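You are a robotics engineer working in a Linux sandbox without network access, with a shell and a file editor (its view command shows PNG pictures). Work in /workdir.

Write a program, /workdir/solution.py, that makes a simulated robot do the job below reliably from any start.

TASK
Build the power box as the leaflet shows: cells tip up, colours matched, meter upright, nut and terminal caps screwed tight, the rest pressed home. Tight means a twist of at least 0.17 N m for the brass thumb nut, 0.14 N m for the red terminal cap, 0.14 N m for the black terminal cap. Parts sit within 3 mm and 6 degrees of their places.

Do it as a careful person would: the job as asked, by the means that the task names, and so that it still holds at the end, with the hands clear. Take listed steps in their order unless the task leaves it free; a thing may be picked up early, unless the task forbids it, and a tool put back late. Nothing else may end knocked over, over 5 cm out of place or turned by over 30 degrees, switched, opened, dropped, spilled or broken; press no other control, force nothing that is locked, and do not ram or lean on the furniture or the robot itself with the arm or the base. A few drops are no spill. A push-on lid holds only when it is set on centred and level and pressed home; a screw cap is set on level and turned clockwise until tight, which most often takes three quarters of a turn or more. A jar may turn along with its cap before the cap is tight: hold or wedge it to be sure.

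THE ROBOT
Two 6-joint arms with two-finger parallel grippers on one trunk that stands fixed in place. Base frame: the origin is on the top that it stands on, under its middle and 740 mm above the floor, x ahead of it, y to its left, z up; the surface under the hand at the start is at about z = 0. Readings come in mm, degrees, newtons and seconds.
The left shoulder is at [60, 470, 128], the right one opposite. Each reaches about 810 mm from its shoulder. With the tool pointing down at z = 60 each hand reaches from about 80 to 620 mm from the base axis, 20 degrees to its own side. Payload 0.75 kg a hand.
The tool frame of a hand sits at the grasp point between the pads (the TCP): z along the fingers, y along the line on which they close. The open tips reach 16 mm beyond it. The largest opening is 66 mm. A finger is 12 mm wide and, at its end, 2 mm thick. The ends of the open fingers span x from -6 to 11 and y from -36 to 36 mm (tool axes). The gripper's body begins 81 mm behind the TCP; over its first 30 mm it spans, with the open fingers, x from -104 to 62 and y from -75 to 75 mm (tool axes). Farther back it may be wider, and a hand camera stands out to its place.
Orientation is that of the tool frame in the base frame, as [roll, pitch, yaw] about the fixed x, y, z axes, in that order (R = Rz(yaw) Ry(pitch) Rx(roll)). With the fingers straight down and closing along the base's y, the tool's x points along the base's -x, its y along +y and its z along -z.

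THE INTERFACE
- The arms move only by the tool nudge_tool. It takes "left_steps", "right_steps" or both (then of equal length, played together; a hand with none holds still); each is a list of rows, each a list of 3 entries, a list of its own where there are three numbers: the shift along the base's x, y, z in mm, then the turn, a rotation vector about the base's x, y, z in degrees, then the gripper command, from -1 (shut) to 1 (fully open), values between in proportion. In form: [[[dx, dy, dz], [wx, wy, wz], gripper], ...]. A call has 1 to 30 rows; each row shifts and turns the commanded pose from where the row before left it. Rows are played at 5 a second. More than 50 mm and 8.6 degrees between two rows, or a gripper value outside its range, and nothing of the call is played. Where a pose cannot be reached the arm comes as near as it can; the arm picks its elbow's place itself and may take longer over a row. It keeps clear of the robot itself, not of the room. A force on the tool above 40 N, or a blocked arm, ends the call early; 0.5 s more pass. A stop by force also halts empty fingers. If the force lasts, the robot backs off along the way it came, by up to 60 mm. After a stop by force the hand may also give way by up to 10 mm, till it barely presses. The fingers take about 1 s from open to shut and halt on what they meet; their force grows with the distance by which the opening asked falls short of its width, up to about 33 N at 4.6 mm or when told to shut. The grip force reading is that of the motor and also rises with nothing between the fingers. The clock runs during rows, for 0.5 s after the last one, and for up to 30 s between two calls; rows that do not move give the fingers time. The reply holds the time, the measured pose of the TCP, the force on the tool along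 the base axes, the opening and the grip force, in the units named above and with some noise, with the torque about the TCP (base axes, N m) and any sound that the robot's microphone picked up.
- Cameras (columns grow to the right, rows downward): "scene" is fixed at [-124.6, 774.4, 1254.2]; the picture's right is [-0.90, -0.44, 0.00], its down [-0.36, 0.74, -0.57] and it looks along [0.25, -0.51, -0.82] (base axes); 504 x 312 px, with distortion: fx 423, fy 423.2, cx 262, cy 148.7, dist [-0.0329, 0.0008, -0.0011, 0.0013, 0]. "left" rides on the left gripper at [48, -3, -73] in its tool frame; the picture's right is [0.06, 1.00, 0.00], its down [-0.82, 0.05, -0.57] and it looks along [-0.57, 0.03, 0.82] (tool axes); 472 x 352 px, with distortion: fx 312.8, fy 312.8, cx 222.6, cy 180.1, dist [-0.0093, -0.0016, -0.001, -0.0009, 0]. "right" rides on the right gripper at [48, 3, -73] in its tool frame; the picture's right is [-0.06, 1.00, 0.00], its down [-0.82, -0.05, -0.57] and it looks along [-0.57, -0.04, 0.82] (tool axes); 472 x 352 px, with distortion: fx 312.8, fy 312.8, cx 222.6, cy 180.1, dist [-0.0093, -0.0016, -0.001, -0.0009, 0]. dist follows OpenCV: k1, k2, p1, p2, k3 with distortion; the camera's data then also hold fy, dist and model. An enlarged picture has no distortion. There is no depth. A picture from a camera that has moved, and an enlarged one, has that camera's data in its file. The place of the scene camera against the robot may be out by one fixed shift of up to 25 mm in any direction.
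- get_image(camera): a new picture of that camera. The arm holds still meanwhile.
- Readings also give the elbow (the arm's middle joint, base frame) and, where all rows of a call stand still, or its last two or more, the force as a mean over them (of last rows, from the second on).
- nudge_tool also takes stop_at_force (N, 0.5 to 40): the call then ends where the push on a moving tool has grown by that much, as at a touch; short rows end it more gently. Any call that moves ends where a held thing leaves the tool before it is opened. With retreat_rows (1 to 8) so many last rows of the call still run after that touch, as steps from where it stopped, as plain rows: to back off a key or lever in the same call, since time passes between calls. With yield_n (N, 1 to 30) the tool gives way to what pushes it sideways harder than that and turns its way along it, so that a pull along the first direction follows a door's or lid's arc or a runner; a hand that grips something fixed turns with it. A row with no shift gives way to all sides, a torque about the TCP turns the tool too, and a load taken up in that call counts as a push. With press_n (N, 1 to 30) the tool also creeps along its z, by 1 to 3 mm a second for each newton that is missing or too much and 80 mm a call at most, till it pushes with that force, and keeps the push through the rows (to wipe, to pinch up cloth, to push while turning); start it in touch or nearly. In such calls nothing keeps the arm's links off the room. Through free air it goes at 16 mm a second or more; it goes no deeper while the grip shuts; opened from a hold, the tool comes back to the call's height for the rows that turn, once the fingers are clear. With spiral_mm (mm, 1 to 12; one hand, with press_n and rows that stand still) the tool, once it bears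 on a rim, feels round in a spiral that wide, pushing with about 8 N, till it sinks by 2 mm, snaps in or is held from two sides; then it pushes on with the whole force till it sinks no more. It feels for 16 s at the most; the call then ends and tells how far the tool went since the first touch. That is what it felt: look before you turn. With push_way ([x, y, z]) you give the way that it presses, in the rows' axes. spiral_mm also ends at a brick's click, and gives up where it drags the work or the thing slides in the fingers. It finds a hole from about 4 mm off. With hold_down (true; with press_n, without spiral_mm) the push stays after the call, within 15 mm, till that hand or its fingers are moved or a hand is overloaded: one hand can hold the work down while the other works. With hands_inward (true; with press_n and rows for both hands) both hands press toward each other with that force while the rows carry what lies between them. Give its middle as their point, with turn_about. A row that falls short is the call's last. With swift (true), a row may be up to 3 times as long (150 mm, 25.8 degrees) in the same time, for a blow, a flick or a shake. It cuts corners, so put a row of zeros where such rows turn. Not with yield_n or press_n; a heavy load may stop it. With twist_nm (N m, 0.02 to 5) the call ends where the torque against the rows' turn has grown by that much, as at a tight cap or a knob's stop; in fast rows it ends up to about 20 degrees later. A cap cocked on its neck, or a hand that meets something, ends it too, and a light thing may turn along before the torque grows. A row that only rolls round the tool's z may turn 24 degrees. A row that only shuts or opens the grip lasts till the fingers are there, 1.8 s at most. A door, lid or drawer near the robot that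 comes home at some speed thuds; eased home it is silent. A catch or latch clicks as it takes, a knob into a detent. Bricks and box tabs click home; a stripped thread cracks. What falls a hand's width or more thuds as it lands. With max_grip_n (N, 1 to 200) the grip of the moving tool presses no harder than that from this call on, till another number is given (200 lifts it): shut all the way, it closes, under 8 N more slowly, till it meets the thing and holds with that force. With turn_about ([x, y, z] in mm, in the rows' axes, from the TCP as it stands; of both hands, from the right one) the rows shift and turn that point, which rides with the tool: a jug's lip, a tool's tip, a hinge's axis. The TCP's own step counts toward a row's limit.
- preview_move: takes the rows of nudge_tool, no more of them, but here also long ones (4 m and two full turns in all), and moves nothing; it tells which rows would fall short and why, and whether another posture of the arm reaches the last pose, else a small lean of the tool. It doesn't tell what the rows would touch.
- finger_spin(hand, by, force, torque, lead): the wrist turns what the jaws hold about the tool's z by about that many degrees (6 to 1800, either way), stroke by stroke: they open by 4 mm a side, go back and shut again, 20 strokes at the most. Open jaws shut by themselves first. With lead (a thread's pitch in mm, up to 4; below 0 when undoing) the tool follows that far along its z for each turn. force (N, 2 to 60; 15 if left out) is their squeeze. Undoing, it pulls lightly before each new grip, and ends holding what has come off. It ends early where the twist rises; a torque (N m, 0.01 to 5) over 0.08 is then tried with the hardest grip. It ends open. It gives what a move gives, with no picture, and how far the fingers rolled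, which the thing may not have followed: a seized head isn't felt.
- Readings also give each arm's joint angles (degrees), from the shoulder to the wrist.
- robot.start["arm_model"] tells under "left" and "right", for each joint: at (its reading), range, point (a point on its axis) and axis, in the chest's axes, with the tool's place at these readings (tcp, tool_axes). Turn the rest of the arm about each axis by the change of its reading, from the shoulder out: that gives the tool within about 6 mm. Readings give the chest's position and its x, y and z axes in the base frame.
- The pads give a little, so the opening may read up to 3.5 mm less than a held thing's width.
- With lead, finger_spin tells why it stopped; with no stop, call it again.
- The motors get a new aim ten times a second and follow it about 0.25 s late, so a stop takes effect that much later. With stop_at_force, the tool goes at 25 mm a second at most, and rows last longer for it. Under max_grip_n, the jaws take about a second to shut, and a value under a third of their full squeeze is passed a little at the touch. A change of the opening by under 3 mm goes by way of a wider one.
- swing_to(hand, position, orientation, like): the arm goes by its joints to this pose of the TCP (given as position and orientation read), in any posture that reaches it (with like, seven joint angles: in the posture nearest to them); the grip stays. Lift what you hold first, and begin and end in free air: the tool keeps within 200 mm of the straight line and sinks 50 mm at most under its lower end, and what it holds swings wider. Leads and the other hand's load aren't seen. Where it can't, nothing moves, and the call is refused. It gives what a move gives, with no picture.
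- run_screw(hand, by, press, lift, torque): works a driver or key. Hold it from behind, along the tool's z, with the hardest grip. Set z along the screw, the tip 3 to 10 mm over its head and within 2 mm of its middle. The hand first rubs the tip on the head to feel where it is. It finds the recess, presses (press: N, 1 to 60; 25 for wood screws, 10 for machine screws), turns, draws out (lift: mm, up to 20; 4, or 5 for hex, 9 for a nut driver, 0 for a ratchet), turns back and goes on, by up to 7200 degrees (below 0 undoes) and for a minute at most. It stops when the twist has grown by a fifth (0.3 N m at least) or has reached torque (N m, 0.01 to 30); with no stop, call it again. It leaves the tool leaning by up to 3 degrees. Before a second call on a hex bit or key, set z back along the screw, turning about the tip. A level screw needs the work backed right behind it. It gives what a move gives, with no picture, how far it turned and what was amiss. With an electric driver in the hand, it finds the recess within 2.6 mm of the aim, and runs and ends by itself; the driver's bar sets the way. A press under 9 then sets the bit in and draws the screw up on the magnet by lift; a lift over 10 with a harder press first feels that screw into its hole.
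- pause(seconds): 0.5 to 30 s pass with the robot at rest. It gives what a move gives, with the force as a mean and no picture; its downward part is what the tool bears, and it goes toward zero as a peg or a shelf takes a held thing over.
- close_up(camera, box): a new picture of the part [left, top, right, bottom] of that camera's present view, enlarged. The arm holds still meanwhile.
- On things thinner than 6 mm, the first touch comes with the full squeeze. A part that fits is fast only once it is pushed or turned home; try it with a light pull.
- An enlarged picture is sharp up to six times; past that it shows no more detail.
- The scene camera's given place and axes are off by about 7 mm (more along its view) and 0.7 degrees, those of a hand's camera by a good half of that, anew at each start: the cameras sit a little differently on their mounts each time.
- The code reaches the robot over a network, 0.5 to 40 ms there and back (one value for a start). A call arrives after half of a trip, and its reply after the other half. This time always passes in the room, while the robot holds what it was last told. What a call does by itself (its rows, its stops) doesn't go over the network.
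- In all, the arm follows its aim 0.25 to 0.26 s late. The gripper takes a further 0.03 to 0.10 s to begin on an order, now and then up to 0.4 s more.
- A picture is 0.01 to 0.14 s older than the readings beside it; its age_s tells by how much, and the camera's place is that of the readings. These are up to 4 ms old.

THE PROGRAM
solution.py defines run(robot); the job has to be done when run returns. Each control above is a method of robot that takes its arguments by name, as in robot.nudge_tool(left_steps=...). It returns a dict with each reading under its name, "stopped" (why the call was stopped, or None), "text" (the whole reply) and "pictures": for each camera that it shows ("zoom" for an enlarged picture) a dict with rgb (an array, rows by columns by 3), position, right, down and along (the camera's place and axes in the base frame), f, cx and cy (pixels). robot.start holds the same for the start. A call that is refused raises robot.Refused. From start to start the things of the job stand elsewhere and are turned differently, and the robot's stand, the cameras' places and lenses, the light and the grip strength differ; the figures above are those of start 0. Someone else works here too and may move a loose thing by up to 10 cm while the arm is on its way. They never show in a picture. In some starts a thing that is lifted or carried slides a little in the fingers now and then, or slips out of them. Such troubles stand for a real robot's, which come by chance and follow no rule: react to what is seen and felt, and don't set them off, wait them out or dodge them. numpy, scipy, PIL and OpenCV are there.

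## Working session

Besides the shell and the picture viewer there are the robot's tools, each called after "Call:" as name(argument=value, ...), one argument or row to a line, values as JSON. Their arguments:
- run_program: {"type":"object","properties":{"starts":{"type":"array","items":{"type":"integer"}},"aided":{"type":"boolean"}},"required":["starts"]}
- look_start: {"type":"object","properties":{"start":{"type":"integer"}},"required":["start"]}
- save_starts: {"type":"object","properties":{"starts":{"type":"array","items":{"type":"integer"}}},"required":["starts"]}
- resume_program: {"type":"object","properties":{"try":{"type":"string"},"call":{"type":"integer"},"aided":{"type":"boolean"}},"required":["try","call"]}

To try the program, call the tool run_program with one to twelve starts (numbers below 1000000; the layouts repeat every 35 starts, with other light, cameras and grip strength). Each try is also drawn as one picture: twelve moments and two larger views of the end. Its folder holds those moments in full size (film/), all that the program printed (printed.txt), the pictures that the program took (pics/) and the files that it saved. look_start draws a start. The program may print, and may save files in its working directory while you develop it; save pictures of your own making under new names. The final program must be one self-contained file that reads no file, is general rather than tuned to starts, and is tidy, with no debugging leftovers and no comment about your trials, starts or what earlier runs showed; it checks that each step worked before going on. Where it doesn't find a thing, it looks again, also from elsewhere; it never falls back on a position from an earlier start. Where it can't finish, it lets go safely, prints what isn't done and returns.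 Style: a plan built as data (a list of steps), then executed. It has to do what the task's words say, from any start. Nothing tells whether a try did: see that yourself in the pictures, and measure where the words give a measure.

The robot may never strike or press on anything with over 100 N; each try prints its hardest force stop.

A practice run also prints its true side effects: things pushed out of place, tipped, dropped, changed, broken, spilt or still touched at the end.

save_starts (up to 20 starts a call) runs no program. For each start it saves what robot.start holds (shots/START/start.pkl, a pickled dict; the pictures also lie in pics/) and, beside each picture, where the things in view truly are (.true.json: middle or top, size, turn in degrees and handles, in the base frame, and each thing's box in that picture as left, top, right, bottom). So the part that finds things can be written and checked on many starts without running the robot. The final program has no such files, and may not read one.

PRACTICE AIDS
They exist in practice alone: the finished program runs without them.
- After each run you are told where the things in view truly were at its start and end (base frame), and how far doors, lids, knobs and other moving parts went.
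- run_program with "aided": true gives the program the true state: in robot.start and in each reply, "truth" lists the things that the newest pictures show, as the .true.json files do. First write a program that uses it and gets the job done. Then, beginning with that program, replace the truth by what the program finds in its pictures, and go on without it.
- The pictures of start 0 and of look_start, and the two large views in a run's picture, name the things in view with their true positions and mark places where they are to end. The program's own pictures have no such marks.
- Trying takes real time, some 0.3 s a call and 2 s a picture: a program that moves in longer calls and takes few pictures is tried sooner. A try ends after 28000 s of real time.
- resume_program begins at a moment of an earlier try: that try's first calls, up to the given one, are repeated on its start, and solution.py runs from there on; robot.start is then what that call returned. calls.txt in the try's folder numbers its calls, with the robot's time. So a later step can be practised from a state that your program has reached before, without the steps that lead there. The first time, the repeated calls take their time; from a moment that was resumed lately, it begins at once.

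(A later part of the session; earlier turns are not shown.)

```bash
cd /workdir && cat src/d_vision.py src/x_debug.py src/x_truth.py
```

```text
# ---------------------------------------------------------------- pictures and model fitting

PIXEL_ORIGIN = 0.5
TONE_AXES = np.array([[1 / 3, 1 / 3, 1 / 3], [1.0, -1.0, 0.0], [0.45, 0.45, -0.9]], np.float32)
PAINTS = [BLUE, RED, YELLOW, ORANGE, GREEN, BLACK, OLIVE, WHITE, CARD, WOOD]
UNSEEN = len(PAINTS)


def tone(rgb):
    """Log brightness and two colour differences, the latter nearly free of shadows."""
    return np.log(np.asarray(rgb, np.float32) + 12) @ TONE_AXES.T


def paint(rgb):
    """Sorts white balanced colours by paint, as places in PAINTS."""
    light, red, warm = np.moveaxis(tone(rgb), -1, 0)
    rules = [warm < -0.1, (red > 0.36) & (warm < 1.08 * red), (warm > 0.6) & (warm > 2.3 * red) & (red > 0), red > 0.4,
             (red < -0.13) & (warm > 0.5 * red + 0.08), (light < 3.65) | (light + 2 * warm < 4.6) & (warm < 0.3),
             (warm - 4 * red > 0.2) & (red < 0.03) & (warm > 0.18), warm < 0.17, (red < 0.125) | (warm < 0.26), light > 0]
    return np.select(rules, range(len(PAINTS)), UNSEEN).astype(np.uint8)


class View:
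    """One picture without distortion, its camera's pose, and a mask of what the fingers hide."""

    def __init__(self, picture, camera=None):
        self.rgb, self.f = np.ascontiguousarray(picture["rgb"]), picture["f"]
        self.centre = np.array([picture["cx"], picture["cy"]]) - PIXEL_ORIGIN
        self.size = np.array(self.rgb.shape[1::-1])
        u, _, v = np.linalg.svd(np.column_stack([picture[k] for k in ("right", "down", "along")]))
        self.read = pose(u @ v, picture["position"])
        self.camera = self.read if camera is None else camera
        self.hidden = np.zeros(self.rgb.shape[:2], np.uint8)
        self.smooth = cv2.GaussianBlur(self.rgb.astype(np.float32), (0, 0), 0.8)
        self.tones = {}

    def tone(self, blur):
        if blur not in self.tones:
            self.tones[blur] = tone(cv2.GaussianBlur(self.rgb.astype(np.float32), (0, 0), blur))
        return self.tones[blur]

    def placed(self, camera, masked=True):
        """The same picture with its camera's pose given in another frame."""
        other = copy.copy(self)
        other.camera, other.hidden = camera, self.hidden * masked
        return other

    def project(self, points):
        local = apply(inv(self.camera), points)
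        return local[..., :2] / np.maximum(local[..., 2:], 1.0) * self.f + self.centre

    def rays(self, pixels):
        flat = (np.asarray(pixels, float) - self.centre) / self.f
        return np.concatenate([flat, np.ones_like(flat[..., :1])], -1) @ self.camera[:3, :3].T

    def on_level(self, pixels, z):
        """Where the pixels' rays meet the level plane at height z."""
        rays, eye = self.rays(pixels), self.camera[:3, 3]
        return eye + rays * ((z - eye[2]) / np.minimum(rays[..., 2:], -1e-3))

    def shows(self, pixels, border=3):
        u, v = np.clip(np.round(pixels), 0, self.size - 1).astype(int).T
        return np.all((pixels > border) & (pixels < self.size - 1 - border), axis=-1) & (self.hidden[v, u] == 0)

    def scale(self, point):
        """Pixels for each mm at a point."""
        return self.f / max(apply(inv(self.camera), point)[2], 20.0)


def sample(image, pixels):
    return cv2.remap(image, pixels.astype(np.float32), None, cv2.INTER_LINEAR, borderMode=cv2.BORDER_REPLICATE)


def render(bodies, eye, rays):
    """Depth, shaded colour and body number along each ray; bodies are (shape, pose) pairs."""
    depth, colour, owner = np.full(len(rays), np.inf), np.full((len(rays), 3), np.nan), np.full(len(rays), -1)
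    ways = unit(rays)
    for number, (shape, T) in enumerate(bodies):
        middle = apply(T, shape.middle) - eye
        some = np.flatnonzero(middle @ middle - (ways @ middle) ** 2 < shape.radius ** 2)
        if len(some):
            t, prism, flat = shape.cast(apply(inv(T), eye), rays[some] @ T[:3, :3])
            first = t < depth[some]
            light = np.where(flat[first], 0.65 + 0.35 * abs(T[2, 2]), 0.9 - 0.25 * abs(T[2, 2]))
            some = some[first]
            depth[some], colour[some], owner[some] = t[first], shape.colours[prism[first]] * light[:, None], number
    return depth, colour, owner


def outline_of(view, shape, T, others=(), ground=WOOD, pitch=7.0):
    """The edges of a body that the view should show, about pitch pixels apart."""
    if shape is Jaws:
        return Outline(view, *Jaws(view.opening).rims(), T)
    eye, bodies = view.camera[:3, 3], [(shape, T), *others]
    spacing = 1.5 ** round(math.log(max(pitch / view.scale(apply(T, shape.middle)), 0.7), 1.5))
    outside, points, ways = shape.edges(apply(inv(T), eye), spacing)
    rays = apply(T, outside) - eye
    across = np.cross(unit(rays), ways @ T[:3, :3].T)
    keep = view.shows(view.project(rays + eye)) & (norm(across) > 0.2)
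    keep[keep] = (1 - render(bodies, eye, rays[keep])[0]) * norm(rays[keep]) < 0.3
    points, ways, rays, across = points[keep], ways[keep], rays[keep], unit(across[keep])
    far = norm(rays)
    aside = across * np.maximum(0.1, 0.6 * far / view.f)[:, None]
    depth, colour, _ = render(bodies, eye, np.concatenate([rays - aside, rays + aside]))
    if ground is not None:
        colour[np.isinf(depth)] = ground
    step = np.diff(tone(colour).reshape(2, len(rays), 3), axis=0)[0]
    solid = (depth.reshape(2, len(rays)) - 1) * far < 1 + 6 * norm(aside)
    keep = solid.any(0) & ~((norm(step) < 0.05) & solid.all(0))
    return Outline(view, points[keep], ways[keep], step[keep], T)


class Outline:
    """Edge points of one body in one view, with the change of tone that is expected across each."""

    def __init__(self, view, points, ways, step, T):
        keep = view.shows(view.project(apply(T, points)))
        self.view, self.points, self.ways, step = view, points[keep], ways[keep], step[keep]
        self.signed, coloured = norm(step) > 0.2, norm(step[:, 1:]) > 0.35
        self.stress = np.where(coloured[:, None], [0.5, 1, 1], 1).astype(np.float32)[:, None]
        self.step = np.where(self.signed[:, None], unit(step * self.stress[:, 0]), 0.0).astype(np.float32)
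        self.weight = np.where(self.signed, np.where(coloured, 1.5, 1.0), np.where(np.isnan(step[:, 0]), 1.0, 0.3))

    def pixels(self, T):
        """Pixel and unit normal of each point."""
        at = self.view.project(apply(T, self.points))
        along = unit(self.view.project(apply(T, self.points + 0.1 * self.ways)) - at)
        return at, np.column_stack([-along[:, 1], along[:, 0]])

    def strength(self, slope, blur):
        """How well slopes of tone (points by places by 3) look like these edges, as a step of tone."""
        slope = slope * self.stress
        size = norm(slope) + 1e-6
        along = np.maximum(np.sum(slope * self.step[:, None], -1), 0)
        return np.where(self.signed[:, None], along * np.minimum(1.5 * along / size, 1), size) * 2.5 * math.hypot(blur, 1.2)

    def seek(self, T, reach):
        """Up to three edges near each point: their offsets along its normal and their worth from 0 to 1."""
        at, normal = self.pixels(T)
        offsets = np.arange(-reach - 2, reach + 3.0)
        grid = at[:, None] + normal[:, None] * offsets[:, None]
        side = normal[:, None, ::-1] * [1.6, -1.6]
        smooth = self.view.smooth
        rgb = (sample(smooth, grid) + sample(smooth, grid + side) + sample(smooth, grid - side)) / 3
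        level = cv2.blur(rgb, (9, 1), borderType=cv2.BORDER_REPLICATE) + 12
        change = (rgb[:, 2:] - rgb[:, :-2]) / 2
        strength = self.strength(change / level[:, 1:-1] @ TONE_AXES.T, 0.8)
        steep = norm(change @ TONE_AXES.T)
        left, mid, right = steep[:, :-2], steep[:, 1:-1], steep[:, 2:]
        worth = np.where((mid >= left) & (mid > right), strength[:, 1:-1] ** 2, 0)
        worth = worth / (worth + 0.22 ** 2)
        place = offsets[2:-2] + 0.5 * (right - left) / np.maximum(2 * mid - left - right, 1e-6)
        best = np.argsort(-worth, axis=1)[:, :3]
        return at, normal, np.take_along_axis(place, best, 1), np.take_along_axis(worth, best, 1)

    def slide(self, T, reach):
        """The shift in the picture, up to reach pixels, under which the edges fit best, and how well."""
        at, normal = self.pixels(T)
        stride = max(1.5, reach / 14)
        blur = 1.2 if stride < 2.5 else 2.5
        steps = np.arange(-reach, reach + 0.1, stride)
        shifts = np.stack(np.meshgrid(steps, steps), -1).reshape(-1, 2)
        grid, image = at[:, None] + shifts, self.view.tone(blur)
        slope = (sample(image, grid + normal[:, None]) - sample(image, grid - normal[:, None])) / 2
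        worth = self.strength(slope, blur) ** 2
        score = self.weight @ (worth / (worth + 0.4 ** 2)) / self.weight.sum()
        best = np.argmax(score * (1 - 0.1 * (norm(shifts) / reach) ** 2))
        return shifts[best], score[best]


Fit = namedtuple("Fit", "T score count information")


def spread(shifts, turns, axes=np.eye(3)):
    """Information on a pose whose shifts and turns along the given axes are known that well."""
    frame = np.kron(np.eye(2), axes[:3, :3])
    return frame @ np.diag(np.concatenate([np.ones(3) * shifts, np.ones(3) * turns]) ** -2.0) @ frame.T


def moved(T, pivot, change):
    """The pose after a shift and a turn (six numbers) about a point of its body."""
    return shift(*change[:3]) @ about(rot(change[3:]), apply(T, pivot)) @ T


def change_between(A, B, pivot):
    return np.concatenate([apply(B, pivot) - apply(A, pivot), gap(A, B)[1]])


def edge_slopes(view, points, normals, pivot):
    """Pixels that each edge point moves along its normal for each mm and degree that its body moves."""
    R = view.camera[:3, :3]
    local = (points - view.camera[:3, 3]) @ R
    depth = local[:, 2:]
    push = np.column_stack([normals, -np.sum(normals * local[:, :2], 1) / depth[:, 0]]) * (view.f / depth) @ R.T
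    return np.column_stack([push, np.radians(np.cross(points - pivot, push))])


def fit(views, shape, guess, prior, others=(), reaches=(10, 5, 3), ground=WOOD, start=None, pitch=7.0):
    """The pose near a guess at which the shape's edges lie on edges of the pictures."""
    T, score, count, seen = (guess if start is None else start), 0.0, 0, np.zeros((6, 6))
    for reach in reaches:
        outlines = [o for o in (outline_of(v, shape, T, others, ground, pitch) for v in views) if len(o.points) > 5]
        if not outlines:
            return Fit(T, 0.0, 0, np.zeros((6, 6)))
        sought = [o.seek(T, reach) for o in outlines]
        weights = np.concatenate([o.weight for o in outlines])
        worth = np.concatenate([s[3] for s in sought])
        count = len(weights)
        for width in np.maximum(reach * np.array([0.6, 0.45, 0.3, 0.2]), 0.8):
            misses = np.concatenate([place - np.sum((o.view.project(apply(T, o.points)) - at) * normal, 1)[:, None]
                                     for o, (at, normal, place, _) in zip(outlines, sought)])
            J = np.concatenate([edge_slopes(o.view, apply(T, o.points), s[1], apply(T, shape.middle))
                                for o, s in zip(outlines, sought)])
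            share = worth * np.exp(-0.5 * np.minimum((misses / width) ** 2, 60))
            share *= (weights / (share.sum(1) + 0.25))[:, None] / (width ** 2 * max(1.0, count / 150))
            seen = J.T @ (J * share.sum(1)[:, None])
            pull = J.T @ np.sum(share * misses, 1) + prior @ change_between(T, guess, shape.middle)
            T = moved(T, shape.middle, np.linalg.solve(seen + prior, pull))
        score = weights @ np.max(worth * np.exp(-0.5 * np.minimum((misses / 1.3) ** 2, 60)), 1) / weights.sum()
    return Fit(T, score, count, seen)


def slid(view, shape, T, reach, others=(), ground=WOOD):
    """The pose moved across the view, by up to reach mm, to where its edges fit best, and how well."""
    middle = apply(T, shape.middle)
    scale = view.scale(middle)
    outline = outline_of(view, shape, T, others, ground, max(8.0, shape.radius * scale / 10))
    if len(outline.points) < 8:
        return T, 0.0
    pixels, score = outline.slide(T, max(3.0, reach * scale))
    return shift(*(view.camera[:3, :2] @ pixels / scale)) @ T, score


import time,pickle,re
np.set_printoptions(suppress=True,precision=2,linewidth=200)
DBG=dict(calls=0,t=0,views=0,quiet=False)
def LOG(*a):
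    if DBG['quiet']: return
    with open('log.txt','a') as f: print('%4d %6.1f'%(DBG['calls'],DBG['t']),*[round(float(x),2) if isinstance(x,float) else x for x in a],file=f)
def TRACE(arm,control,arguments):
    DBG['calls']+=1;DBG['t']=arm.reply['t']
    extra=[l for l in arm.reply['text'].split('\n') if l.strip() and 'joints allow' not in l and not re.match(r'(t|left_[a-z_ ]+|right_[a-z_ ]+|chest \w+):',l)]
    with open('trace.pkl','ab') as f: pickle.dump(dict(call=DBG['calls'],hand=arm.hand,control=control,args=arguments,aim=arm.aim.copy(),q=arm.q.copy(),held=arm.held and arm.held.kind.name,tag=DBG.get('tag'),reply={k:v for k,v in arm.reply.items() if k not in('pictures','truth')}),f)
    a={k:(len(v) if k.endswith('steps') else v) for k,v in arguments.items()}
    LOG('      >',control[:6],a,arm.tool[:3,3],'F',arm.force,'M',arm.reply[arm.hand+'_torque'],'w',arm.opening,arm.reply[arm.hand+'_grasp_force'],'STOP '+arm.reply['stopped'] if arm.reply['stopped'] else '',' / '.join(extra)[:400])
def KEEP(arm,view):
    DBG['calls']+=1;view.number=DBG['views'];DBG['views']+=1
    with open('views.pkl','ab') as f:
        pickle.dump(dict(png=cv2.imencode('.png',view.rgb)[1],f=view.f,cx=view.centre[0]+PIXEL_ORIGIN,cy=view.centre[1]+PIXEL_ORIGIN,right=view.read[:3,0],down=view.read[:3,1],along=view.read[:3,2],position=view.read[:3,3],q=view.q,opening=view.opening,hand=arm.hand,errors=arm.errors.copy(),given=arm.given_mount,call=DBG['calls'],tag=DBG.get('tag')),f)
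def PS(T):
    return '[%.1f %.1f %.1f | %.1f %.1f %.1f]'%(*T[:3,3],*Rotation.from_matrix(T[:3,:3]).as_euler('xyz',degrees=True))
import warnings;warnings.filterwarnings('ignore','Gimbal')
def FIT(view,kind,T):
    if DBG['quiet']: return
    with open('fits.pkl','ab') as f: pickle.dump((view.number,kind.name,T),f)
NAMES={'power box base':'base','power box hood':'hood','battery cell':'cell','contact plate':'plate','brass thumb nut':'nut','finned charger':'charger','switch knob':'knob','charging outlet':'outlet','volt meter':'meter','red terminal cap':'red cap','black terminal cap':'black cap'}
def thing_from_truth(t):
    k=KINDS.get(NAMES.get(t['name'],t['name']))
    if k is None: return None
    R=rz(t['yaw'])@ry(t['tilt']);return Thing(k,pose(R,np.array(t['centre'])-R@k.shape.middle-[0,0,.5*(k.shape.high[2]%2>.5)]))
def dev_leaflet():
    return np.array([(495+z*.4,y,z) for y in range(-230,260,14) for z in range(0,260,14)],float)
class Spy:
    """keeps the newest truth"""
    def __init__(s,robot): s.robot=robot;s.start=robot.start;s.Refused=robot.Refused;DBG['truth']=robot.start.get('truth',[]);DBG['all']={}
    def __getattr__(s,n):
        def f(**k):
            r=getattr(s.robot,n)(**k)
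            if r.get('truth'):
                DBG['truth']=r['truth']
                for t in r['truth']: DBG['all'][t['name'],tuple(t['centre'])]=t
            return r
        return f
def TRUTH(arm,thing,carrier,place):
    arm and arm.look();T=[(thing_from_truth(t),t) for t in DBG['truth']]
    c=[x for x in T if x[0] and x[0].kind is carrier.kind];m=[x for x in T if x[0] and x[0].kind is thing.kind]
    if c and m:
        d=[(apply(inv(c[0][0].T),x[0].middle)-place-thing.shape.middle,x[1]) for x in m];d=min(d,key=lambda x:norm(x[0]))
        LOG('  TRUTH',thing.kind.name,d[0],'yaw',d[1]['yaw'],'tilt',d[1]['tilt'],d[1]['foot_top_z'],'carrier',c[0][1]['centre'],c[0][1]['yaw'])
def WITNESS(site,arm,tag):
    o=[a for a in site.bench.arms if a is not arm][0];thing=arm.held or site.thing
    if DBG.get('witness'):
        DBG['tag']='w'+tag;v=o.look(apply(site.frame,thing.shape.middle*.5),280 if thing.shape is HOOD else 170);DBG['tag']=None
        FIT(v,site.carrier.kind,site.carrier.T);FIT(v,thing.kind,arm.tool@arm.hold if arm.held else thing.T);LOG('  witness',tag,v.number)
    TRUTH(None,thing,site.carrier,site.step.place)
def dev_run(robot,run=None,call=None,upto=99):
    if run: B,first=dev_resume(robot,run,call)
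    else: B=Builder(Spy(robot));B.prepare();first=0
    for i,step in list(enumerate(PLAN))[first:upto]:
        CHECKPOINT(B,i);LOG('=====',i,step.part)
        try: B.carry_out(step)
        except Failed as e:
            LOG('GAVE UP',e);print('gave up',step.part,e)
            try: B.recover(e)
            except Failed: pass
            if any(a.held for a in B.arms) or step.part in('hood','plate'): return B
    CHECKPOINT(B,99)
    for a in B.arms:
        if not a.parked: B.bench.travel(a,a.home)
    return B
def CHECKPOINT(B,i):
    T=B.bench.things;ix=lambda t:None if t is None else T.index(t);arrays=lambda o:{k:v for k,v in vars(o).items() if isinstance(v,np.ndarray)}
    d=dict(step=i,calls=DBG['calls'],things=[{**{k:v for k,v in vars(t).items() if k not in('shape',)},'kind':t.kind.name,'carrier':ix(t.carrier)} for t in T],
        arms=[{**{k:v for k,v in vars(a).items() if k not in('robot','lens','reply')},'held':ix(a.held)} for a in B.arms],bench=arrays(B.bench),scout=arrays(B.scout))
    with open('states.pkl','ab') as f: pickle.dump(d,f)
def each(path):
    try:
        f=open(path,'rb')
        while True: yield pickle.load(f)
    except (EOFError,FileNotFoundError): return
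def dev_resume(robot,run,call):
    robot=Spy(robot);st=dict(robot.start)
    if 'left_position' not in st: st=robot.pause(seconds=.5);DBG['calls']+=1
    st['pictures']={h:robot.get_image(camera=h)['pictures'][h] for h in HANDS};robot.start=st;DBG['calls']+=2+call
    B=Builder(robot)
    d=[d for d in each(f'/workdir/runs/{run}/states.pkl') if d['calls']<=call][-1]
    T=B.bench.things=[Thing(KINDS[t['kind']],t['own']) for t in d['things']];get=lambda i:None if i is None else T[i]
    for t,s in zip(T,d['things']): vars(t).update(s,kind=t.kind,carrier=get(s['carrier']))
    for a,s in zip(B.arms,d['arms']): vars(a).update(s,held=get(s['held']));a.note(st)
    vars(B.bench).update(d['bench']);vars(B.scout).update(d['scout'])
    return B,d['step']
def TELL(arm,*names):
    arm.look();LOG('  TELL',[(t['name'][-6:],t['centre'],t['yaw'],t['tilt'],t['foot_top_z']) for t in DBG['truth'] if any(n in t['name'] for n in names)])
```

```bash
cd /workdir && cat src/j_find.py src/f_calib.py
```

```text
# ---------------------------------------------------------------- finding things in pictures

def among(*colours):
    """A table that tells of each paint whether it is one of these."""
    return np.isin(np.arange(UNSEEN + 1), [PAINTS.index(colour) for colour in colours])


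def paint_credits():
    """By paint expected (last row: just outside a thing) and paint seen: the credit won and the credit at stake."""
    won, stake = np.eye(UNSEEN + 2, UNSEEN + 1), np.ones((UNSEEN + 2, UNSEEN + 1))
    for expected, seen, credit in ((GREEN, OLIVE, 0.9), (BLACK, WHITE, 0.6), (WHITE, BLACK, 0.4), (WHITE, CARD, 0.5),
                                   (RED, ORANGE, 0.3), (ORANGE, RED, 0.3), (ORANGE, YELLOW, 0.3), (YELLOW, ORANGE, 0.4),
                                   (BLUE, BLACK, 0.6), (GREEN, BLACK, 0.4), (OLIVE, BLACK, 0.4), (CARD, WOOD, 0.3),
                                   (GREEN, CARD, 0.4)):
        won[PAINTS.index(expected), PAINTS.index(seen)] = credit
    stake[:PAINTS.index(BLACK), PAINTS.index(WHITE)] = 0.3  # glints and lettering
    stake[-1] = 0.6 * ~GROUND
    won[UNSEEN], stake[UNSEEN] = 0.5 * among(*NEUTRAL), 0.5  # bare metal
    stake[:, UNSEEN] = 0
    return won, stake


GROUND = among(WOOD, CARD)
CREDIT, STAKE = paint_credits()
Patch = namedtuple("Patch", "colours pixel area cut")
Match = namedtuple("Match", "T score share")


def white_balance(views):
    """The gains that give the table top, which fills most of the views, its own colour."""
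    rgb = np.concatenate([view.smooth[::5, ::5][view.hidden[::5, ::5] == 0] for view in views])
    light, hue = tone(rgb)[:, 0], tone(rgb)[:, 1:]
    wood = (hue > [0.12, 0.26]).all(1) & (light > 4)
    for width in (0.12, 0.07):
        wood = (norm(hue - np.median(hue[wood], 0)) < width) & (light > 4)
    return WOOD / np.median(rgb[wood & (light >= np.percentile(light[wood], 40))], 0)


def square(centre, half, stride=1.0):
    steps = np.arange(-half, half + 1) * stride
    return np.dstack(np.meshgrid(steps, steps)) + centre


def grown(mask, pixels):
    return cv2.dilate(mask.astype(np.uint8), cv2.getStructuringElement(cv2.MORPH_ELLIPSE, (2 * pixels + 1,) * 2)) > 0


class Chart:
    """A view sorted by paint, from which the things that are known get struck."""

    def __init__(self, view, known=()):
        self.view, self.eye = view, view.camera[:3, 3]
        self.paints = np.where(view.hidden, UNSEEN, paint(view.smooth * view.arm.gains)).astype(np.uint8)
        self.fringe = grown(np.pad(view.hidden[1:-1, 1:-1], 1, constant_values=1), 3)
        for shape, T in known:
            self.strike(shape, T)

    def at(self, pixels):
        return cv2.remap(self.paints, pixels.astype(np.float32), None, cv2.INTER_NEAREST, borderValue=UNSEEN)

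    def strike(self, shape, T):
        corners = self.view.project(apply(T, shape.corners))
        (left, top), (right, bottom) = np.clip([corners.min(0) - 9, corners.max(0) + 9], 0, self.view.size).astype(int)
        part = self.paints[top:bottom, left:right]
        if part.size:
            rays = self.view.rays(np.dstack(np.meshgrid(range(left, right, 2), range(top, bottom, 2))) + 0.5)
            depth = render([(shape, T)], self.eye, rays.reshape(-1, 3))[0].reshape(rays.shape[:2])
            covered = np.isfinite(depth) & ((self.eye[2] + depth * rays[..., 2] > 7) | (shape is not TRAY))
            covered = grown(cv2.resize(covered.astype(np.uint8), part.shape[::-1]), int(1.5 + 2 * self.view.scale(T[:3, 3])))
            part[covered & (among(*NEUTRAL)[part] | (shape is not TRAY))] = UNSEEN

    def patches(self, colours):
        """Each patch of these colours: its middle pixel, its area in square mm, and whether the view cuts it."""
        mask = cv2.erode(among(*colours)[self.paints].astype(np.uint8), np.ones((2, 2)))
        bridge = int(1 + 3 * self.view.scale(self.view.on_level(self.view.size / 2, 20)))
        v, u = np.nonzero(mask)
        owner = cv2.connectedComponents(grown(mask, bridge).astype(np.uint8))[1][v, u] - 1
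        counts = np.bincount(owner)
        middles = np.column_stack([np.bincount(owner, u), np.bincount(owner, v)]) / counts[:, None] - 0.5
        return [Patch(colours, pixel, count / self.view.scale(self.view.on_level(pixel, 20)) ** 2, cut > 0.03 * count)
                for pixel, count, cut in zip(middles, counts, np.bincount(owner, self.fringe[v, u]))]

    def match(self, shape, T, reach, patch=None):
        """Slides a body by up to reach mm to where its paints agree best, after laying its marks on a patch.
        Gives the pose, the agreement from 0 to 1, and the share of the body that is in view."""
        view, middle = self.view, apply(T, shape.middle)
        scale, centre = view.scale(middle), view.project(middle)
        stride = max(1.0, shape.radius * scale / 17)
        half, slack = int(1.2 * shape.radius * scale / stride) + 5, int(reach * scale / stride) + 1
        if not np.all(np.abs(centre - view.size / 2) < view.size / 2 + half * stride / 2):
            return Match(T, 0.0, 0.0)
        grid = square(centre, half, stride)
        depth, colour, _ = render([(shape, T)], self.eye, view.rays(grid.reshape(-1, 2)))
        inside, expected = np.isfinite(depth).reshape(grid.shape[:2]), paint(colour).reshape(grid.shape[:2])
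        expected[grown(inside, 5) & ~grown(inside, 1)] = UNSEEN + 1
        marked = among(*patch.colours)[np.minimum(expected, UNSEEN)] if patch else inside
        if not marked.any():
            return Match(T, 0.0, 0.0)
        centre = centre + patch.pixel - grid[marked].mean(0) if patch else centre
        counted = expected != UNSEEN
        seen = np.lib.stride_tricks.sliding_window_view(self.at(square(centre, half + slack, stride)), inside.shape)
        pairs = expected[counted].astype(np.intp) * (UNSEEN + 1) + seen[:, :, counted]
        scores = CREDIT.take(pairs).sum(-1) / (STAKE.take(pairs).sum(-1) + 0.1 * inside.sum())
        row, column = np.unravel_index(scores.argmax(), scores.shape)
        place = view.on_level(centre + (np.array([column, row]) - slack) * stride, middle[2])
        return Match(shift(*(place - middle)) @ T, 1.1 * scores.max(), np.mean(seen[row, column][inside] != UNSEEN))


def guesses(chart, kind, patch, floors):
    """The poses of a part whose paints best explain a patch, each with what speaks against it beforehand."""
    matches = []
    for (rank, R), floor in itertools.product(enumerate(kind.rests), floors):
        place = chart.view.on_level(patch.pixel, apply(kind.resting(R, 0, 0, floor), kind.shape.middle)[2])
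        doubt = 0.03 * rank + 0.02 * floors.index(floor)
        for yaw in range(0, kind.period if abs(R[2, 2]) > 0.5 else 360, 10 if kind.shape.radius > 45 else 15):
            match = chart.match(kind.shape, kind.resting(rz(yaw) @ R, *place[:2], floor), kind.shape.radius / 5, patch)
            matches.append(((rank, floor, yaw // 60), (match.score - 2 * doubt, doubt, kind, match.T)))
    best = dict(sorted(matches, key=lambda entry: entry[1][0]))
    return sorted(best.values(), key=lambda guess: -guess[0])[:6]


def examine(bench, chart, kind, T, others, reach=4.0):
    """Fits a part of this kind near a pose and scores how well its paints and edges agree."""
    view, shape = chart.view, kind.shape
    prior = spread((8 + reach, 8 + reach, 0.7), (3, 3, 12) if bench.uneven(T[:3, 3]) else (1, 1, 12))
    found = fit([view], shape, T, prior, others, reaches=(10, 6, 3), start=slid(view, shape, T, reach, others)[0], pitch=5)
    if kind.dial and found.score > 0.2:
        T = dialled(view, kind, found.T)
        found = fit([view], shape, T, prior, others, reaches=(5, 3), pitch=5)
    paints = chart.match(shape, found.T, 0)
    DBG.setdefault("alt", []).append((kind.name, found.T, paints.score, found.score, paints.share))  #DBG
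    return Match(found.T, 0.4 * paints.score + 0.6 * found.score, paints.share)


def dialled(view, kind, T):
    """The pose of a round part, turned till the marks on its face lie where the view shows them."""
    face = square(0, 14).reshape(-1, 2)
    face = np.column_stack([face, np.full(len(face), kind.shape.high[2])])[norm(face) < 14]
    marks = tone(kind.shape.colours[kind.shape.cast(1e4 * EZ, face - 1e4 * EZ)[1]])[:, 0]
    poses = [T @ pose(rz(turn)) for turn in np.arange(0, kind.period, 3) - kind.period / 2]
    pixels = view.project(np.array([apply(turned, face) for turned in poses]))
    light = np.ma.array(sample(view.tone(0.8)[..., 0], pixels), mask=~view.shows(pixels.reshape(-1, 2)))
    return poses[np.argmax(((light - light.mean(1)[:, None]) * (marks - marks.mean())).mean(1))]


def identify(bench, chart, kinds, patch, others):
    """The part and pose that best explain a patch; None if there is none."""
    floors = bench.floors(chart.view.on_level(patch.pixel, 20))
    options = sorted(((score - 0.04 * rank, *rest) for kind in kinds
                      for rank, (score, *rest) in enumerate(guesses(chart, kind, patch, [*kind.perches, *floors]))),
                     key=lambda guess: -guess[0])
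    things = []
    for score, doubt, kind, T in options[:10]:
        if score > max(0.3, options[0][0] - 0.33):
            found = examine(bench, chart, kind, T, others)
            things.append(Thing(kind, found.T, found.score * (0.45 + 0.55 * found.share) - doubt))
    return max(things, key=lambda thing: thing.score, default=None)


def leads(chart, kinds):
    """The patches that lie on the table and could be parts of these kinds, each with the kinds that suit it."""
    found = []
    for colours in sorted({colours for kind in kinds for colours in kind.marks}, key=lambda colours: colours == NEUTRAL):
        for patch in chart.patches(colours):
            place = chart.view.on_level(patch.pixel, 20)
            suited = [kind for kind in kinds if colours in kind.marks and 0.06 < patch.area / kind.shape.radius ** 2 < 3.5
                      and (patch.area > 6000 if kind.shape.radius > 100 else not patch.cut)]
            around = chart.at(square(patch.pixel, 6, (20 + patch.area ** 0.5) * chart.view.scale(place) / 6))
            if suited and GROUND[around].sum() > 0.25 * np.sum(around != UNSEEN) and norm(TABLE - place).min() < 150:
                found.append((patch, suited))
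    return found


def clash(a, b):
    """Whether two things claim the same place."""
    if (a.shape is TRAY) != (b.shape is TRAY):
        return False
    return any(np.all(np.abs(apply(inv(p.T), q.middle) - p.shape.middle) < p.shape.high - p.shape.middle + 4)
               for p, q in ((a, b), (b, a)))


def spot_base(chart):
    """The base, told by its row of red, blue and yellow sockets; None where it does not show."""
    reds, blues, yellows = ([chart.view.on_level(patch.pixel, 34) for patch in chart.patches([colour]) if 60 < patch.area < 1800]
                            for colour in (RED, BLUE, YELLOW))
    matches = [chart.match(BASE, pose(rz(heading(yellow - red) + turn), blue) @ shift(-27, 27, -34), 10)
               for red, blue, yellow in itertools.product(reds, blues, yellows)
               if 28 < norm(yellow - red) < 58 and norm((red + yellow) / 2 - blue) < 10 for turn in range(-20, 21, 5)]
    best = max((m for m in matches if m.score > 0.6 and m.share > 0.4), key=lambda m: m.score, default=None)
    return best and best.T


# ---------------------------------------------------------------- calibration of the arms from their own pictures

ERROR_SIZES = np.array([1.2, 0.8, 1.0, 4.0, 2.0, 4.0, 0.7, 0.6, 0.8, 0.15, 0.15, 0.15, 4.0, 4.0, 4.0, 0.5, 0.5, 0.5])


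def whitener(information, floor):
    """The matrix that turns a miss of a pose into standard deviations, with at least the floor's uncertainty."""
    covariance = np.linalg.inv(information + 1e-6 * np.eye(6)) + np.linalg.inv(floor)
    return np.linalg.cholesky(np.linalg.inv(covariance)).T


def calibrate_mount(arm, views):
    """Finds where the camera sits from where it sees the fingers."""
    views = [view.placed(arm.given_mount, masked=False) for view in views]
    starts = [np.eye(4)] + [slid(view, Jaws, np.eye(4), 11)[0] for view in views[:3]]
    best = max((fit(views, Jaws, np.eye(4), spread(5, 0.5), reaches=(16, 10, 5, 3), start=T) for T in starts),
               key=lambda found: found.score)
    arm.errors[12:] = change_between(np.eye(4), inv(best.T), Jaws.middle)
    arm.mount_seen = arm.errors[12:].copy(), whitener(best.information, spread(0.1, 0.15))
    LOG("mount", arm.hand, best.score, arm.errors[12:])  #DBG
    return best.score > 0.35


def calibrate_joints(arms, sightings, base):
    """Adjusts the arms' errors till all sightings agree on one base that stands level; returns its pose."""
    def misses(x):
        errors = dict(zip(arms, x[:36].reshape(2, 18)))
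        T = pose(rz(x[38]), (x[36], x[37], 0))
        rows = [errors[arm] / ERROR_SIZES for arm in arms] + [(x[36:] - first[36:]) / 100]
        rows += [arm.mount_seen[1] @ (errors[arm][12:] - arm.mount_seen[0]) for arm in arms]
        for arm, q, seen, white in sightings:
            camera = arm.tool_at(q, errors[arm]) @ arm.mount(errors[arm])
            miss = white @ change_between(seen, inv(camera) @ T, BASE.middle)
            rows.append(miss / (1 + miss @ miss / 25) ** 0.25)
        return np.concatenate(rows)

    first = np.concatenate([*(arm.errors for arm in arms), base[:2, 3], [heading(base[:, 0])]])
    result = least_squares(misses, first, max_nfev=12, xtol=1e-4)
    for arm, errors in zip(arms, result.x[:36].reshape(2, 18)):
        arm.errors = errors
    DBG["calib"] = norm(result.fun[51:].reshape(-1, 6))  #DBG
    return pose(rz(result.x[38]), (*result.x[36:38], 0))


def sight_base(view, base, rough):
    """The base's pose in the camera's frame with its certainty, or None."""
    arm = view.arm
    arm.adopt(view)
    starts = [slid(view, BASE, about(rz(turn), base[:3, 3]) @ base, 60 if rough else 8)
              for turn in ((-10, -5, 0, 5, 10) if rough else (0,))]
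    start = max(starts, key=lambda found: found[1])[0]
    found = fit([view], BASE, start, spread(20, 4), reaches=(14, 10, 7, 5, 3) if rough else (7, 4, 3))
    LOG("sight", arm.hand, view.number, found.score, found.count)  #DBG
    if found.score < 0.42 or found.count < 150:
        return None
    frame = np.kron(np.eye(2), view.camera[:3, :3])
    return arm, view.q, inv(view.camera) @ found.T, whitener(frame.T @ found.information @ frame, spread(0.5, 0.1))
```

```bash
cd /workdir && cat src/k_scout.py; cat dev.py lg sub.py
```

```text
# ---------------------------------------------------------------- looking around

TABLE = np.array([(x, y, 15.0) for x in range(20, 631, 30) for y in range(-740, 561, 30)
                  if 130 < min(math.hypot(x - s[0], y - s[1]) for s in SHOULDER.values()) < 690 and math.hypot(x, y) > 70])
MAP_STEP = 8
MAP = np.moveaxis(np.mgrid[-80:780:MAP_STEP, -900:760:MAP_STEP, :1][..., 0], 0, -1).astype(float)
SMALL = [kind for kind in KINDS.values() if kind.shape.radius < 100]
SURE, LIKELY, PLAUSIBLE = 0.63, 0.5, 0.42


class Scout:
    """Keeps the bench's list of things up to date. Stock tells how many there are of each kind."""

    def __init__(self, bench, stock):
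        self.bench, self.arms, self.stock = bench, bench.arms, stock
        self.outlooks = {arm: self.list_outlooks(arm) for arm in self.arms}
        self.seen, self.wood, self.card, self.explained = np.zeros((4, *MAP.shape[:2]), bool)
        self.refuted = []

    @staticmethod
    def list_outlooks(arm):
        """Joint positions to look from, the camera's place at each, and which cells of the table it sees well."""
        points = itertools.product((120, 240, 360, 480), arm.side * np.arange(0, 661, 110), [0])
        q, cameras = map(np.concatenate, zip(*(arm.gazes(np.array(p), (400, 480), (-15, 5, 20)) for p in points)))
        lens, sees = copy.copy(arm.lens), []
        lens.hidden = grown(lens.hidden, 22)
        for lens.camera in cameras:
            rays = TABLE - lens.camera[:3, 3]
            sees.append(lens.shows(lens.project(TABLE), 25) & (unit(rays)[:, 2] < -0.74) & (TABLE[:, 1] * arm.side > -200))
        return q, cameras[:, :3, 3], np.array(sees)

    def tour(self, cells, stations):
        """Takes the cameras around till the cells have been in view, keeping off the stations that were used before.
        Yields a picture from each place."""
        wanted, least = cells.astype(float), 0.015 * cells.sum()
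        while True:
            choices = []
            for arm in (arm for arm in self.arms if not arm.held):
                q, eyes, sees = self.outlooks[arm]
                gain = sees @ wanted * np.all([norm(eyes - eye) > 50 for eye in stations], 0)
                worth = gain / (300 + 250 * arm.parked + np.abs(q - arm.q).max(1))
                choices.append((worth.max(), gain[worth.argmax()], arm, worth.argmax()))
            _, gain, arm, best = max(choices, key=lambda choice: choice[0])
            if gain <= least:
                return
            q, eye, sees = (column[best] for column in self.outlooks[arm])
            stations.append(eye)
            if self.visit(arm, q):
                wanted[sees] = 0
                yield arm.look()

    def visit(self, arm, q, opening=WIDEST):
        arm.grip = opening
        try:
            self.bench.travel(arm, q, rest=1)
        except Failed:
            return False
        return True

    def calibrate(self):
        """Finds the base and calibrates both arms on it."""
        stations, base = [], None
        for view in itertools.chain(*(self.tour(norm(TABLE - [330, 0, 0]) < reach, stations) for reach in (220, 400, 900))):
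            view.arm.gains = white_balance([view])
            base = spot_base(Chart(view))
            if base is not None:
                break
        else:
            raise Failed("the base was not found")
        close, views = [], []
        for arm in sorted(self.arms, key=lambda arm: arm.parked):
            options = arm.gazes(base[:3, 3] + 20 * EZ, (330, 420, 520), (10, 25, 40, 55))[0]
            options, chosen, whole = options[np.abs(options[:, 5]) < 120], [arm.q], []
            for _ in range(5):
                chosen.append(options[np.argmax(np.min([norm((options - q) * [2, 2, 1, 1, 1, 0.6]) for q in chosen], 0))])
            for q, opening in zip(sorted(chosen[1:], key=lambda q: -q[5] * arm.q[5]), (WIDEST, 30, WIDEST, WIDEST, WIDEST)):
                if not self.visit(arm, q, opening):
                    continue
                if opening < WIDEST:
                    whole.append(arm.look())
                    arm.open(WIDEST)
                whole.append(arm.look())
                arm.gains = white_balance(whole)
                spotted = spot_base(Chart(whole[-1]))
                base = base if spotted is None else spotted
                close.append((arm.look(base[:3, 3] + 30 * EZ, 240), base))
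            calibrate_mount(arm, whole)
            views += whole
        base = calibrate_joints(self.arms, [s for s in (sight_base(view, T, True) for view, T in close) if s], base)
        base = calibrate_joints(self.arms, [s for s in (sight_base(view, base, False) for view, _ in close) if s], base)
        LOG("calib", DBG["calib"], PS(base))  #DBG
        self.bench.things = [Thing(KINDS["base"], base)]
        for view in views:
            self.map_ground(view.arm.adopt(view))

    def map_ground(self, view):
        paints = Chart(view).at(view.project(MAP))
        self.seen |= paints != UNSEEN
        self.wood |= among(WOOD)[paints]
        self.card |= among(CARD)[paints]

    def map_clutter(self):
        """Takes the table's ends for walls, and what else hides the table for heaps as steep as a propped leaflet."""
        bench = self.bench
        known = np.vstack([ROBOT_BODY] + [apply(T, shape.cloud) for shape, T in bench.bodies()])
        self.explained |= cKDTree(known[:, :2]).query(MAP[..., :2], distance_upper_bound=16)[0] < 16
        regions = ndimage.label(ndimage.binary_opening(self.wood))[0]
        table = regions == np.bincount(regions[regions > 0]).argmax()
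        bench.low[1], bench.high[0] = min(MAP[table, 1].min(), -570), max(MAP[table, 0].max(), 650)
        beyond = ~ndimage.binary_fill_holes(table | self.explained)
        covered = ~table & ~self.explained & (beyond | ~self.card)
        covered = covered[tuple(ndimage.distance_transform_edt(~self.seen, return_indices=True)[1])]
        covered = ndimage.binary_opening(covered, np.ones((2, 2)))
        height = 2.5 * (MAP[..., 0] - np.maximum.accumulate(np.where(covered, 0, MAP[..., 0])))
        bench.clutter = (MAP + height[..., None] * EZ)[covered & (height < 290) & ((height < 90) | (MAP[..., 0] > 450)) & (MAP[..., 0] > 0) & (bench.indoors(MAP) > 0)]
        bench.doubtful = MAP[~table]

    def ranked(self, name):
        """The things of a kind that are most likely the real ones."""
        return sorted(self.bench.named(name), key=lambda thing: -thing.score)[:self.stock.get(name, 4)]

    def certain(self):
        return [(thing.shape, thing.T) for thing in self.bench.standing()
                if thing.score >= (SURE if thing.kind in SMALL else PLAUSIBLE) and thing in self.ranked(thing.kind.name)]

    def enter(self, thing):
        """Lists a thing that was seen, unless a better sighting claims its place."""
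        if thing:
            thing.score -= 0.08 * sum(other.kind is thing.kind and clash(other, thing) for other in self.refuted)
            rivals = [other for other in self.bench.standing() if clash(other, thing)]
            weight = {other: other.score + (other.kind not in SMALL) for other in [thing, *rivals]}
            if thing.score >= PLAUSIBLE and max(weight, key=weight.get) is thing:
                self.bench.things = [other for other in self.bench.things if other not in rivals] + [thing]

    def scan(self, view):
        """Lists what a view shows. Small parts are told apart in enlarged pictures."""
        bench, tried = self.bench, []
        self.map_ground(view)
        for kind in (KINDS["hood"], KINDS["tray"]):
            if not any(thing.score > 0.9 for thing in bench.named(kind.name)):
                known = [body for body in self.certain() if body[0] is not kind.shape]
                chart = Chart(view, known)
                for patch, kinds in leads(chart, [kind]):
                    self.enter(identify(bench, chart, kinds, patch, known))

        def fresh(chart):
            for patch, kinds in leads(chart, SMALL):
                place = chart.view.on_level(patch.pixel, 20)
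                if chart.at(patch.pixel[None, None])[0, 0] != UNSEEN and not any(
                        colours == patch.colours and norm(place - other) < 12 for colours, other in tried):
                    yield patch, kinds, place

        for _, _, centre in fresh(Chart(view, self.certain())):
            chart = Chart(view.arm.look(centre, 140), self.certain())
            for patch, kinds, place in fresh(chart):
                tried.append((patch.colours, place))
                thing = identify(bench, chart, kinds, patch, self.certain())
                self.enter(thing)
                if thing and thing.score >= SURE:
                    chart.strike(thing.shape, thing.T)

    def survey(self, names, near=None):
        """Looks around, first near a place if one is given, till all parts of these kinds have been seen."""
        def complete(level):
            return all(sum(thing.score >= level for thing in self.bench.named(name)) >= self.stock[name] for name in names)

        stations, everywhere = [], np.ones(len(TABLE), bool)
        rounds = [] if near is None else [norm(TABLE[:, :2] - near[:2]) < reach for reach in (120, 120, 220)]
        for cells in rounds + [everywhere] * 3:
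            for view in self.tour(cells, stations):
                self.scan(view)
                if near is not None and complete(SURE):
                    break
            if complete(LIKELY):
                break
        self.bench.things = [thing for thing in self.bench.things if thing in self.ranked(thing.kind.name) or thing.score >= SURE]
        self.map_clutter()
        LOG("survey", len(stations), ["%s %.2f %d,%d%s" % (t.kind.name, t.score, *t.middle[:2], " lying" * int(t.T[2, 2] < .9)) for t in self.bench.things if t.score < 1])  #DBG

    def recover(self, thing):
        """Finds a thing again that is not where it was."""
        if thing.shape is BASE or (thing.shape is HOOD and thing.carrier):
            return self.follow_base(thing)
        self.bench.things = [other for other in self.bench.things if other is not thing]
        self.survey([thing.kind.name], thing.middle)

    def follow_base(self, carrier):
        """Finds the base with all that is built onto it, by the edges of the base or of its hood."""
        bench, stations = self.bench, []
        parts = [prism._replace(x=prism.x + x, y=prism.y + y, z0=prism.z0 + z, z1=prism.z1 + z, holes=())
                 for thing in bench.things if thing.carrier is carrier
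                 for (x, y, z), prism in itertools.product([thing.own[:3, 3]], thing.shape.prisms[:2])]
        whole = Shape(*carrier.shape.prisms, *parts)
        for reach in (100, 100, 150, 150, 250):
            for view in self.tour(norm(TABLE[:, :2] - carrier.T[:2, 3]) < reach, stations):
                chart = Chart(view)
                T = max((chart.match(whole, carrier.T @ pose(rz(turn)), 130) for turn in range(-48, 49, 6)),
                        key=lambda match: match.score).T
                close, others = view.arm.look(apply(T, whole.middle), 260), [(Shape(*parts), T)] if parts else []
                T = max((slid(close, carrier.shape, T @ pose(rz(turn)), 15, others) for turn in range(-6, 7, 2)),
                        key=lambda found: found[1])[0]
                found = fit([close], carrier.shape, T, spread((10, 10, 3), (0.3, 0.3, 3)), others, reaches=(8, 5, 3))
                LOG("follow", close.number, found.score, PS(found.T), "was", PS(carrier.T))  #DBG
                if found.score > 0.4:
                    carrier.T = found.T
                    return
        raise Lost(carrier, "was not found again")


import pickle,time,json,glob,os,sys
from PIL import Image
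from plot import panel,grid
for f in ['head','x_debug']+sorted(os.path.basename(p)[:-3] for p in glob.glob('/workdir/src/[a-m]_*.py')):
    exec(compile(open(f'/workdir/src/{f}.py').read(),f'src/{f}.py','exec'))
DBG['quiet']=True
def load_views(run,tags=None):
    out=[];f=open(f'/workdir/runs/{run}/views.pkl','rb');n=-1
    while True:
        try: d=pickle.load(f)
        except EOFError: return out
        n+=1
        if tags and not (d['tag'] in tags if not callable(tags) else tags(d,n)): continue
        d['rgb']=cv2.imdecode(d['png'],1);v=View(d);v.number=n
        for k in('q','opening','hand','errors','given','call','tag'): setattr(v,k,d[k])
        v.arm=arm_of(v);v.arm.adopt(v);out.append(v)
def arm_of(v):
    a=Arm.__new__(Arm);a.hand=v.hand;a.errors=v.errors.copy();a.given_mount=v.given;a.q=v.q;a.opening=v.opening;a.side=1 if v.hand=='left' else -1;a.held=a.hold=None;a.grip=66;return a
def truth(n):
    seen={}
    for c in ['scene','left','right']:
        for t in json.load(open(f'/workdir/shots/{n if os.path.exists(f"/workdir/shots/{n}") else n%35}/pics/000_{c}.true.json'))['things']: seen[(t['name'],tuple(t['centre']))]=t
    return list(seen.values())
def sheet(ims,cols,out='/tmp/a.png',w=None):
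    h=max(i.shape[0] for i in ims);ww=max(i.shape[1] for i in ims)
    M=np.zeros((h*((len(ims)+cols-1)//cols),ww*cols,3),np.uint8)
    for k,i in enumerate(ims): M[h*(k//cols):h*(k//cols)+i.shape[0],ww*(k%cols):ww*(k%cols)+i.shape[1]]=i
    if w: M=cv2.resize(M,None,fx=w/M.shape[1],fy=w/M.shape[1],interpolation=cv2.INTER_AREA)
    Image.fromarray(M).save(out)
def draw(view,shape,T,img=None,k=1,others=(),text=None,gamma=.7):
    if img is None: img=cv2.resize((255*(view.rgb/255.)**gamma).astype(np.uint8),None,fx=k,fy=k)
    if text: cv2.putText(img,text,(3,14),0,.5,(255,255,0),1,cv2.LINE_AA)
    if shape is None: return img
    o=outline_of(view,shape,T,others,pitch=5)
    if len(o.points)==0: return img
    for p,s in zip((o.pixels(T)[0]+.5)*k-.5,o.signed):
        cv2.circle(img,(int(p[0]*16),int(p[1]*16)),10,(0,255,255) if s else (255,0,255),-1,cv2.LINE_AA,4)
    return img
S11=[0,1,2,3,4,7,10,14,20,27,29,30]
def bundle(build,par,free,obs,iters=8,reach=(8,6,4,4,3,3,3,3),sig=3.,priors=None):
    """obs: list of [views,T]"""
    par=dict(par);p0=dict(par);T0=[o[1].copy() for o in obs]
    for it in range(iters):
        rc=reach[min(it,len(reach)-1)]
        sh=build(**par);n=len(free);N=n+6*len(obs)
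        shs=[build(**{**par,k:par[k]+1e-4}) for k in free]
        H=np.zeros((N,N));g=np.zeros(N);sc=[]
        for i,ob in enumerate(obs):
            vs,T=ob
            for v in vs:
                o=outline_of(v,sh,T,pitch=5)
                if len(o.points)<5: continue
                eye=apply(inv(T),v.camera[:3,3]);sp=1.5 ** round(math.log(max(5/v.scale(apply(T,sh.middle)),0.7),1.5))
                allp=sh.edges(eye,sp)[1]
                from scipy.spatial import cKDTree
                idx=cKDTree(allp).query(o.points)[1]
                at,nrm,place,worth=o.seek(T,rc);w=max(.8,rc*.35)
                share=worth*np.exp(-.5*(place/w)**2);share*=(o.weight/(share.sum(1)+.25))[:,None]/w**2
                J=np.zeros((len(at),N))
                J[:,n+6*i:n+6*i+6]=edge_slopes(v,apply(T,o.points),nrm,apply(T,sh.middle))
                for j,s2 in enumerate(shs):
                    e=s2.edges(eye,sp)[1]
                    if len(e)==len(allp): J[:,j]=np.sum((v.project(apply(T,e[idx]))-at)*nrm,1)/1e-4
                J[np.abs(J)>500]=0
                H+=J.T@(J*share.sum(1)[:,None]);g+=J.T@np.sum(share*place,1)
                sc.append(o.weight@np.max(worth*np.exp(-.5*(place/1.3)**2),1)/o.weight.sum())
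            P=spread(30,10) if priors is None else priors
            s_=slice(n+6*i,n+6*i+6);H[s_,s_]+=P;g[s_]+=P@change_between(T,T0[i],sh.middle)
        for j,k in enumerate(free): H[j,j]+=1/sig**2;g[j]+=(p0[k]-par[k])/sig**2
        d=np.linalg.solve(H,g)
        for j,k in enumerate(free): par[k]+=d[j]
        for i,ob in enumerate(obs): ob[1]=moved(ob[1],sh.middle,d[n+6*i:n+6*i+6])
    sd=np.sqrt(np.diag(np.linalg.inv(H)))
    print('score %.2f'%np.mean(sc),' '.join(f'{k}={par[k]:.1f}' for j,k in enumerate(free)))
    return par
def defaults(f):
    import inspect
    return {k:v.default for k,v in inspect.signature(f).parameters.items()}
def fits(run): return {(n,k):T for n,k,T in each(f'/workdir/runs/{run}/fits.pkl')}
def show(run,numbers,cols=3,k=1,w=None,ret=False,overlay=True):
    F=fits(run) if os.path.exists(f'/workdir/runs/{run}/fits.pkl') else {};ims=[]
    for v in load_views(run,lambda d,n:n in numbers):
        im=draw(v,None,None,k=k,text=f'{run[4:]} #{v.number} {v.tag}')
        for (n,name),T in F.items():
            if n==v.number and overlay: draw(v,KINDS[name].shape,T,im,k=k)
        ims.append(im)
    if ret: return ims
    sheet(ims,cols,w=w)
def flat(v,T,z,half=20,k=10,gridstep=5):
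    g=np.arange(-half*k,half*k)/k;X,Y=np.meshgrid(g,-g)
    im=sample((255*(v.rgb/255.)**.7).astype(np.uint8),v.project(apply(T,np.dstack([X,Y,X*0+z]))))
    for a in range(0,2*half*k,gridstep*k):
        for b in range(0,2*half*k,gridstep*k): cv2.circle(im,(a,b),2 if a==b==half*k else 1,(255,0,255),-1)
    return im
exec(open('/workdir/src/x_truth.py').read())
S14=[0,1,3,4,5,6,8,9,10,11]
def scene_data(run):
    """calibrated full views of the untouched table, and the true things"""
    s=int(run.split('start')[1])
    if run.startswith('011'):
        V=[v for v in load_views(run,['survey','finger']) if v.f<400];E=dict(zip(HANDS,pickle.load(open('cal11.pkl','rb'))[s][0]))
    else:
        A=load_views(run);E={v.hand:v.errors for v in A if np.abs(v.errors).max()>0};V=[v for v in A[:28] if v.f<400 and v.hand in E]
    for v in V: v.arm.errors=E[v.hand].copy();v.arm.adopt(v)
    for h in HANDS:
        W=[v for v in V if v.hand==h];g=W and white_balance(W)
        for v in W: v.arm.gains=g
    T=[t for t in map(thing_from_truth,truth(s)) if t];b=T[0]
    d=[v.on_level(v.project(apply(S,b.shape.middle)),b.middle[2])-b.middle for v in V for S,sc in [slid(v,b.shape,b.T,14)] if sc>.35]
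    f=fit(V,b.shape,shift(*np.median(d,0))@b.T,spread((5,5,.1),(.1,.1,.1)),reaches=(4,3));d=f.T[:3,3]-b.T[:3,3]
    for t in T: t.T=shift(*d)@t.T
    return V,T
RUNS=[f'011_start{s}' for s in S11]
def tiles(s):
    V=load_views(f'011_start{s}',['tile']);E=dict(zip(HANDS,pickle.load(open('cal11.pkl','rb'))[s][0]))
    for v in V: v.arm.errors=E[v.hand].copy();v.arm.adopt(v)
    return V
S19=[37,38,40,42,43,47,48,55,56,61,63,64]
def survey_data(s,run='019'):
    base,G=pickle.load(open(f'runs/{run}_start{s}/base.pkl','rb'));out=[]
    for v in load_views(f'{run}_start{s}'):
        v.arm.gains=G[v.hand]
        if not np.abs(v.errors[:6]).max(): continue
        if v.f<320: out.append((v,[]))
        else: out[-1][1].append(v)
    T=[t for t in map(thing_from_truth,truth(s)) if t];d=base[:3,3]-T[0].T[:3,3]
    for t in T: t.T=shift(*d)@t.T
    return base,out,T
#!/bin/bash
# lg run [from-pattern] [to-pattern]: log without settle noise; Q=1 drops the calls that hold no news
sed -E 's/ +(left|right) joints allow[^]]*\]//g; s/> nudge_ \{.(l|r)(eft|ight)_steps.: /> \1{/; s/ \/? ?stops so far.*//; s/ +/ /g' /workdir/runs/$1/log.txt | sed -n "/${2:-calib}/,/${3:-NEVER}/{p;/${3:-NEVER}/q}" | awk '/ settle /{s=1;next} s&&/ > /&&!/STOP|heard/{s=0;next} {s=0;print}' | grep -v -E "${X:-witness}" | awk -v q=${Q:-0} '!(q&&/ > /&&!/STOP|heard/)' | cut -c1-${W:-200}
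def sub(p,a,b,n=1):
    p='/workdir/src/'+p+'.py';s=open(p).read();assert a in s,(p,a);open(p,'w').write(s.replace(a,b) if n==0 else s.replace(a,b,n))
def cut(p,a,b,new):
    p='/workdir/src/'+p+'.py';s=open(p).read();i=s.index(a);j=s.index(b,i+1) if b else len(s);open(p,'w').write(s[:i]+new+s[j:])
```

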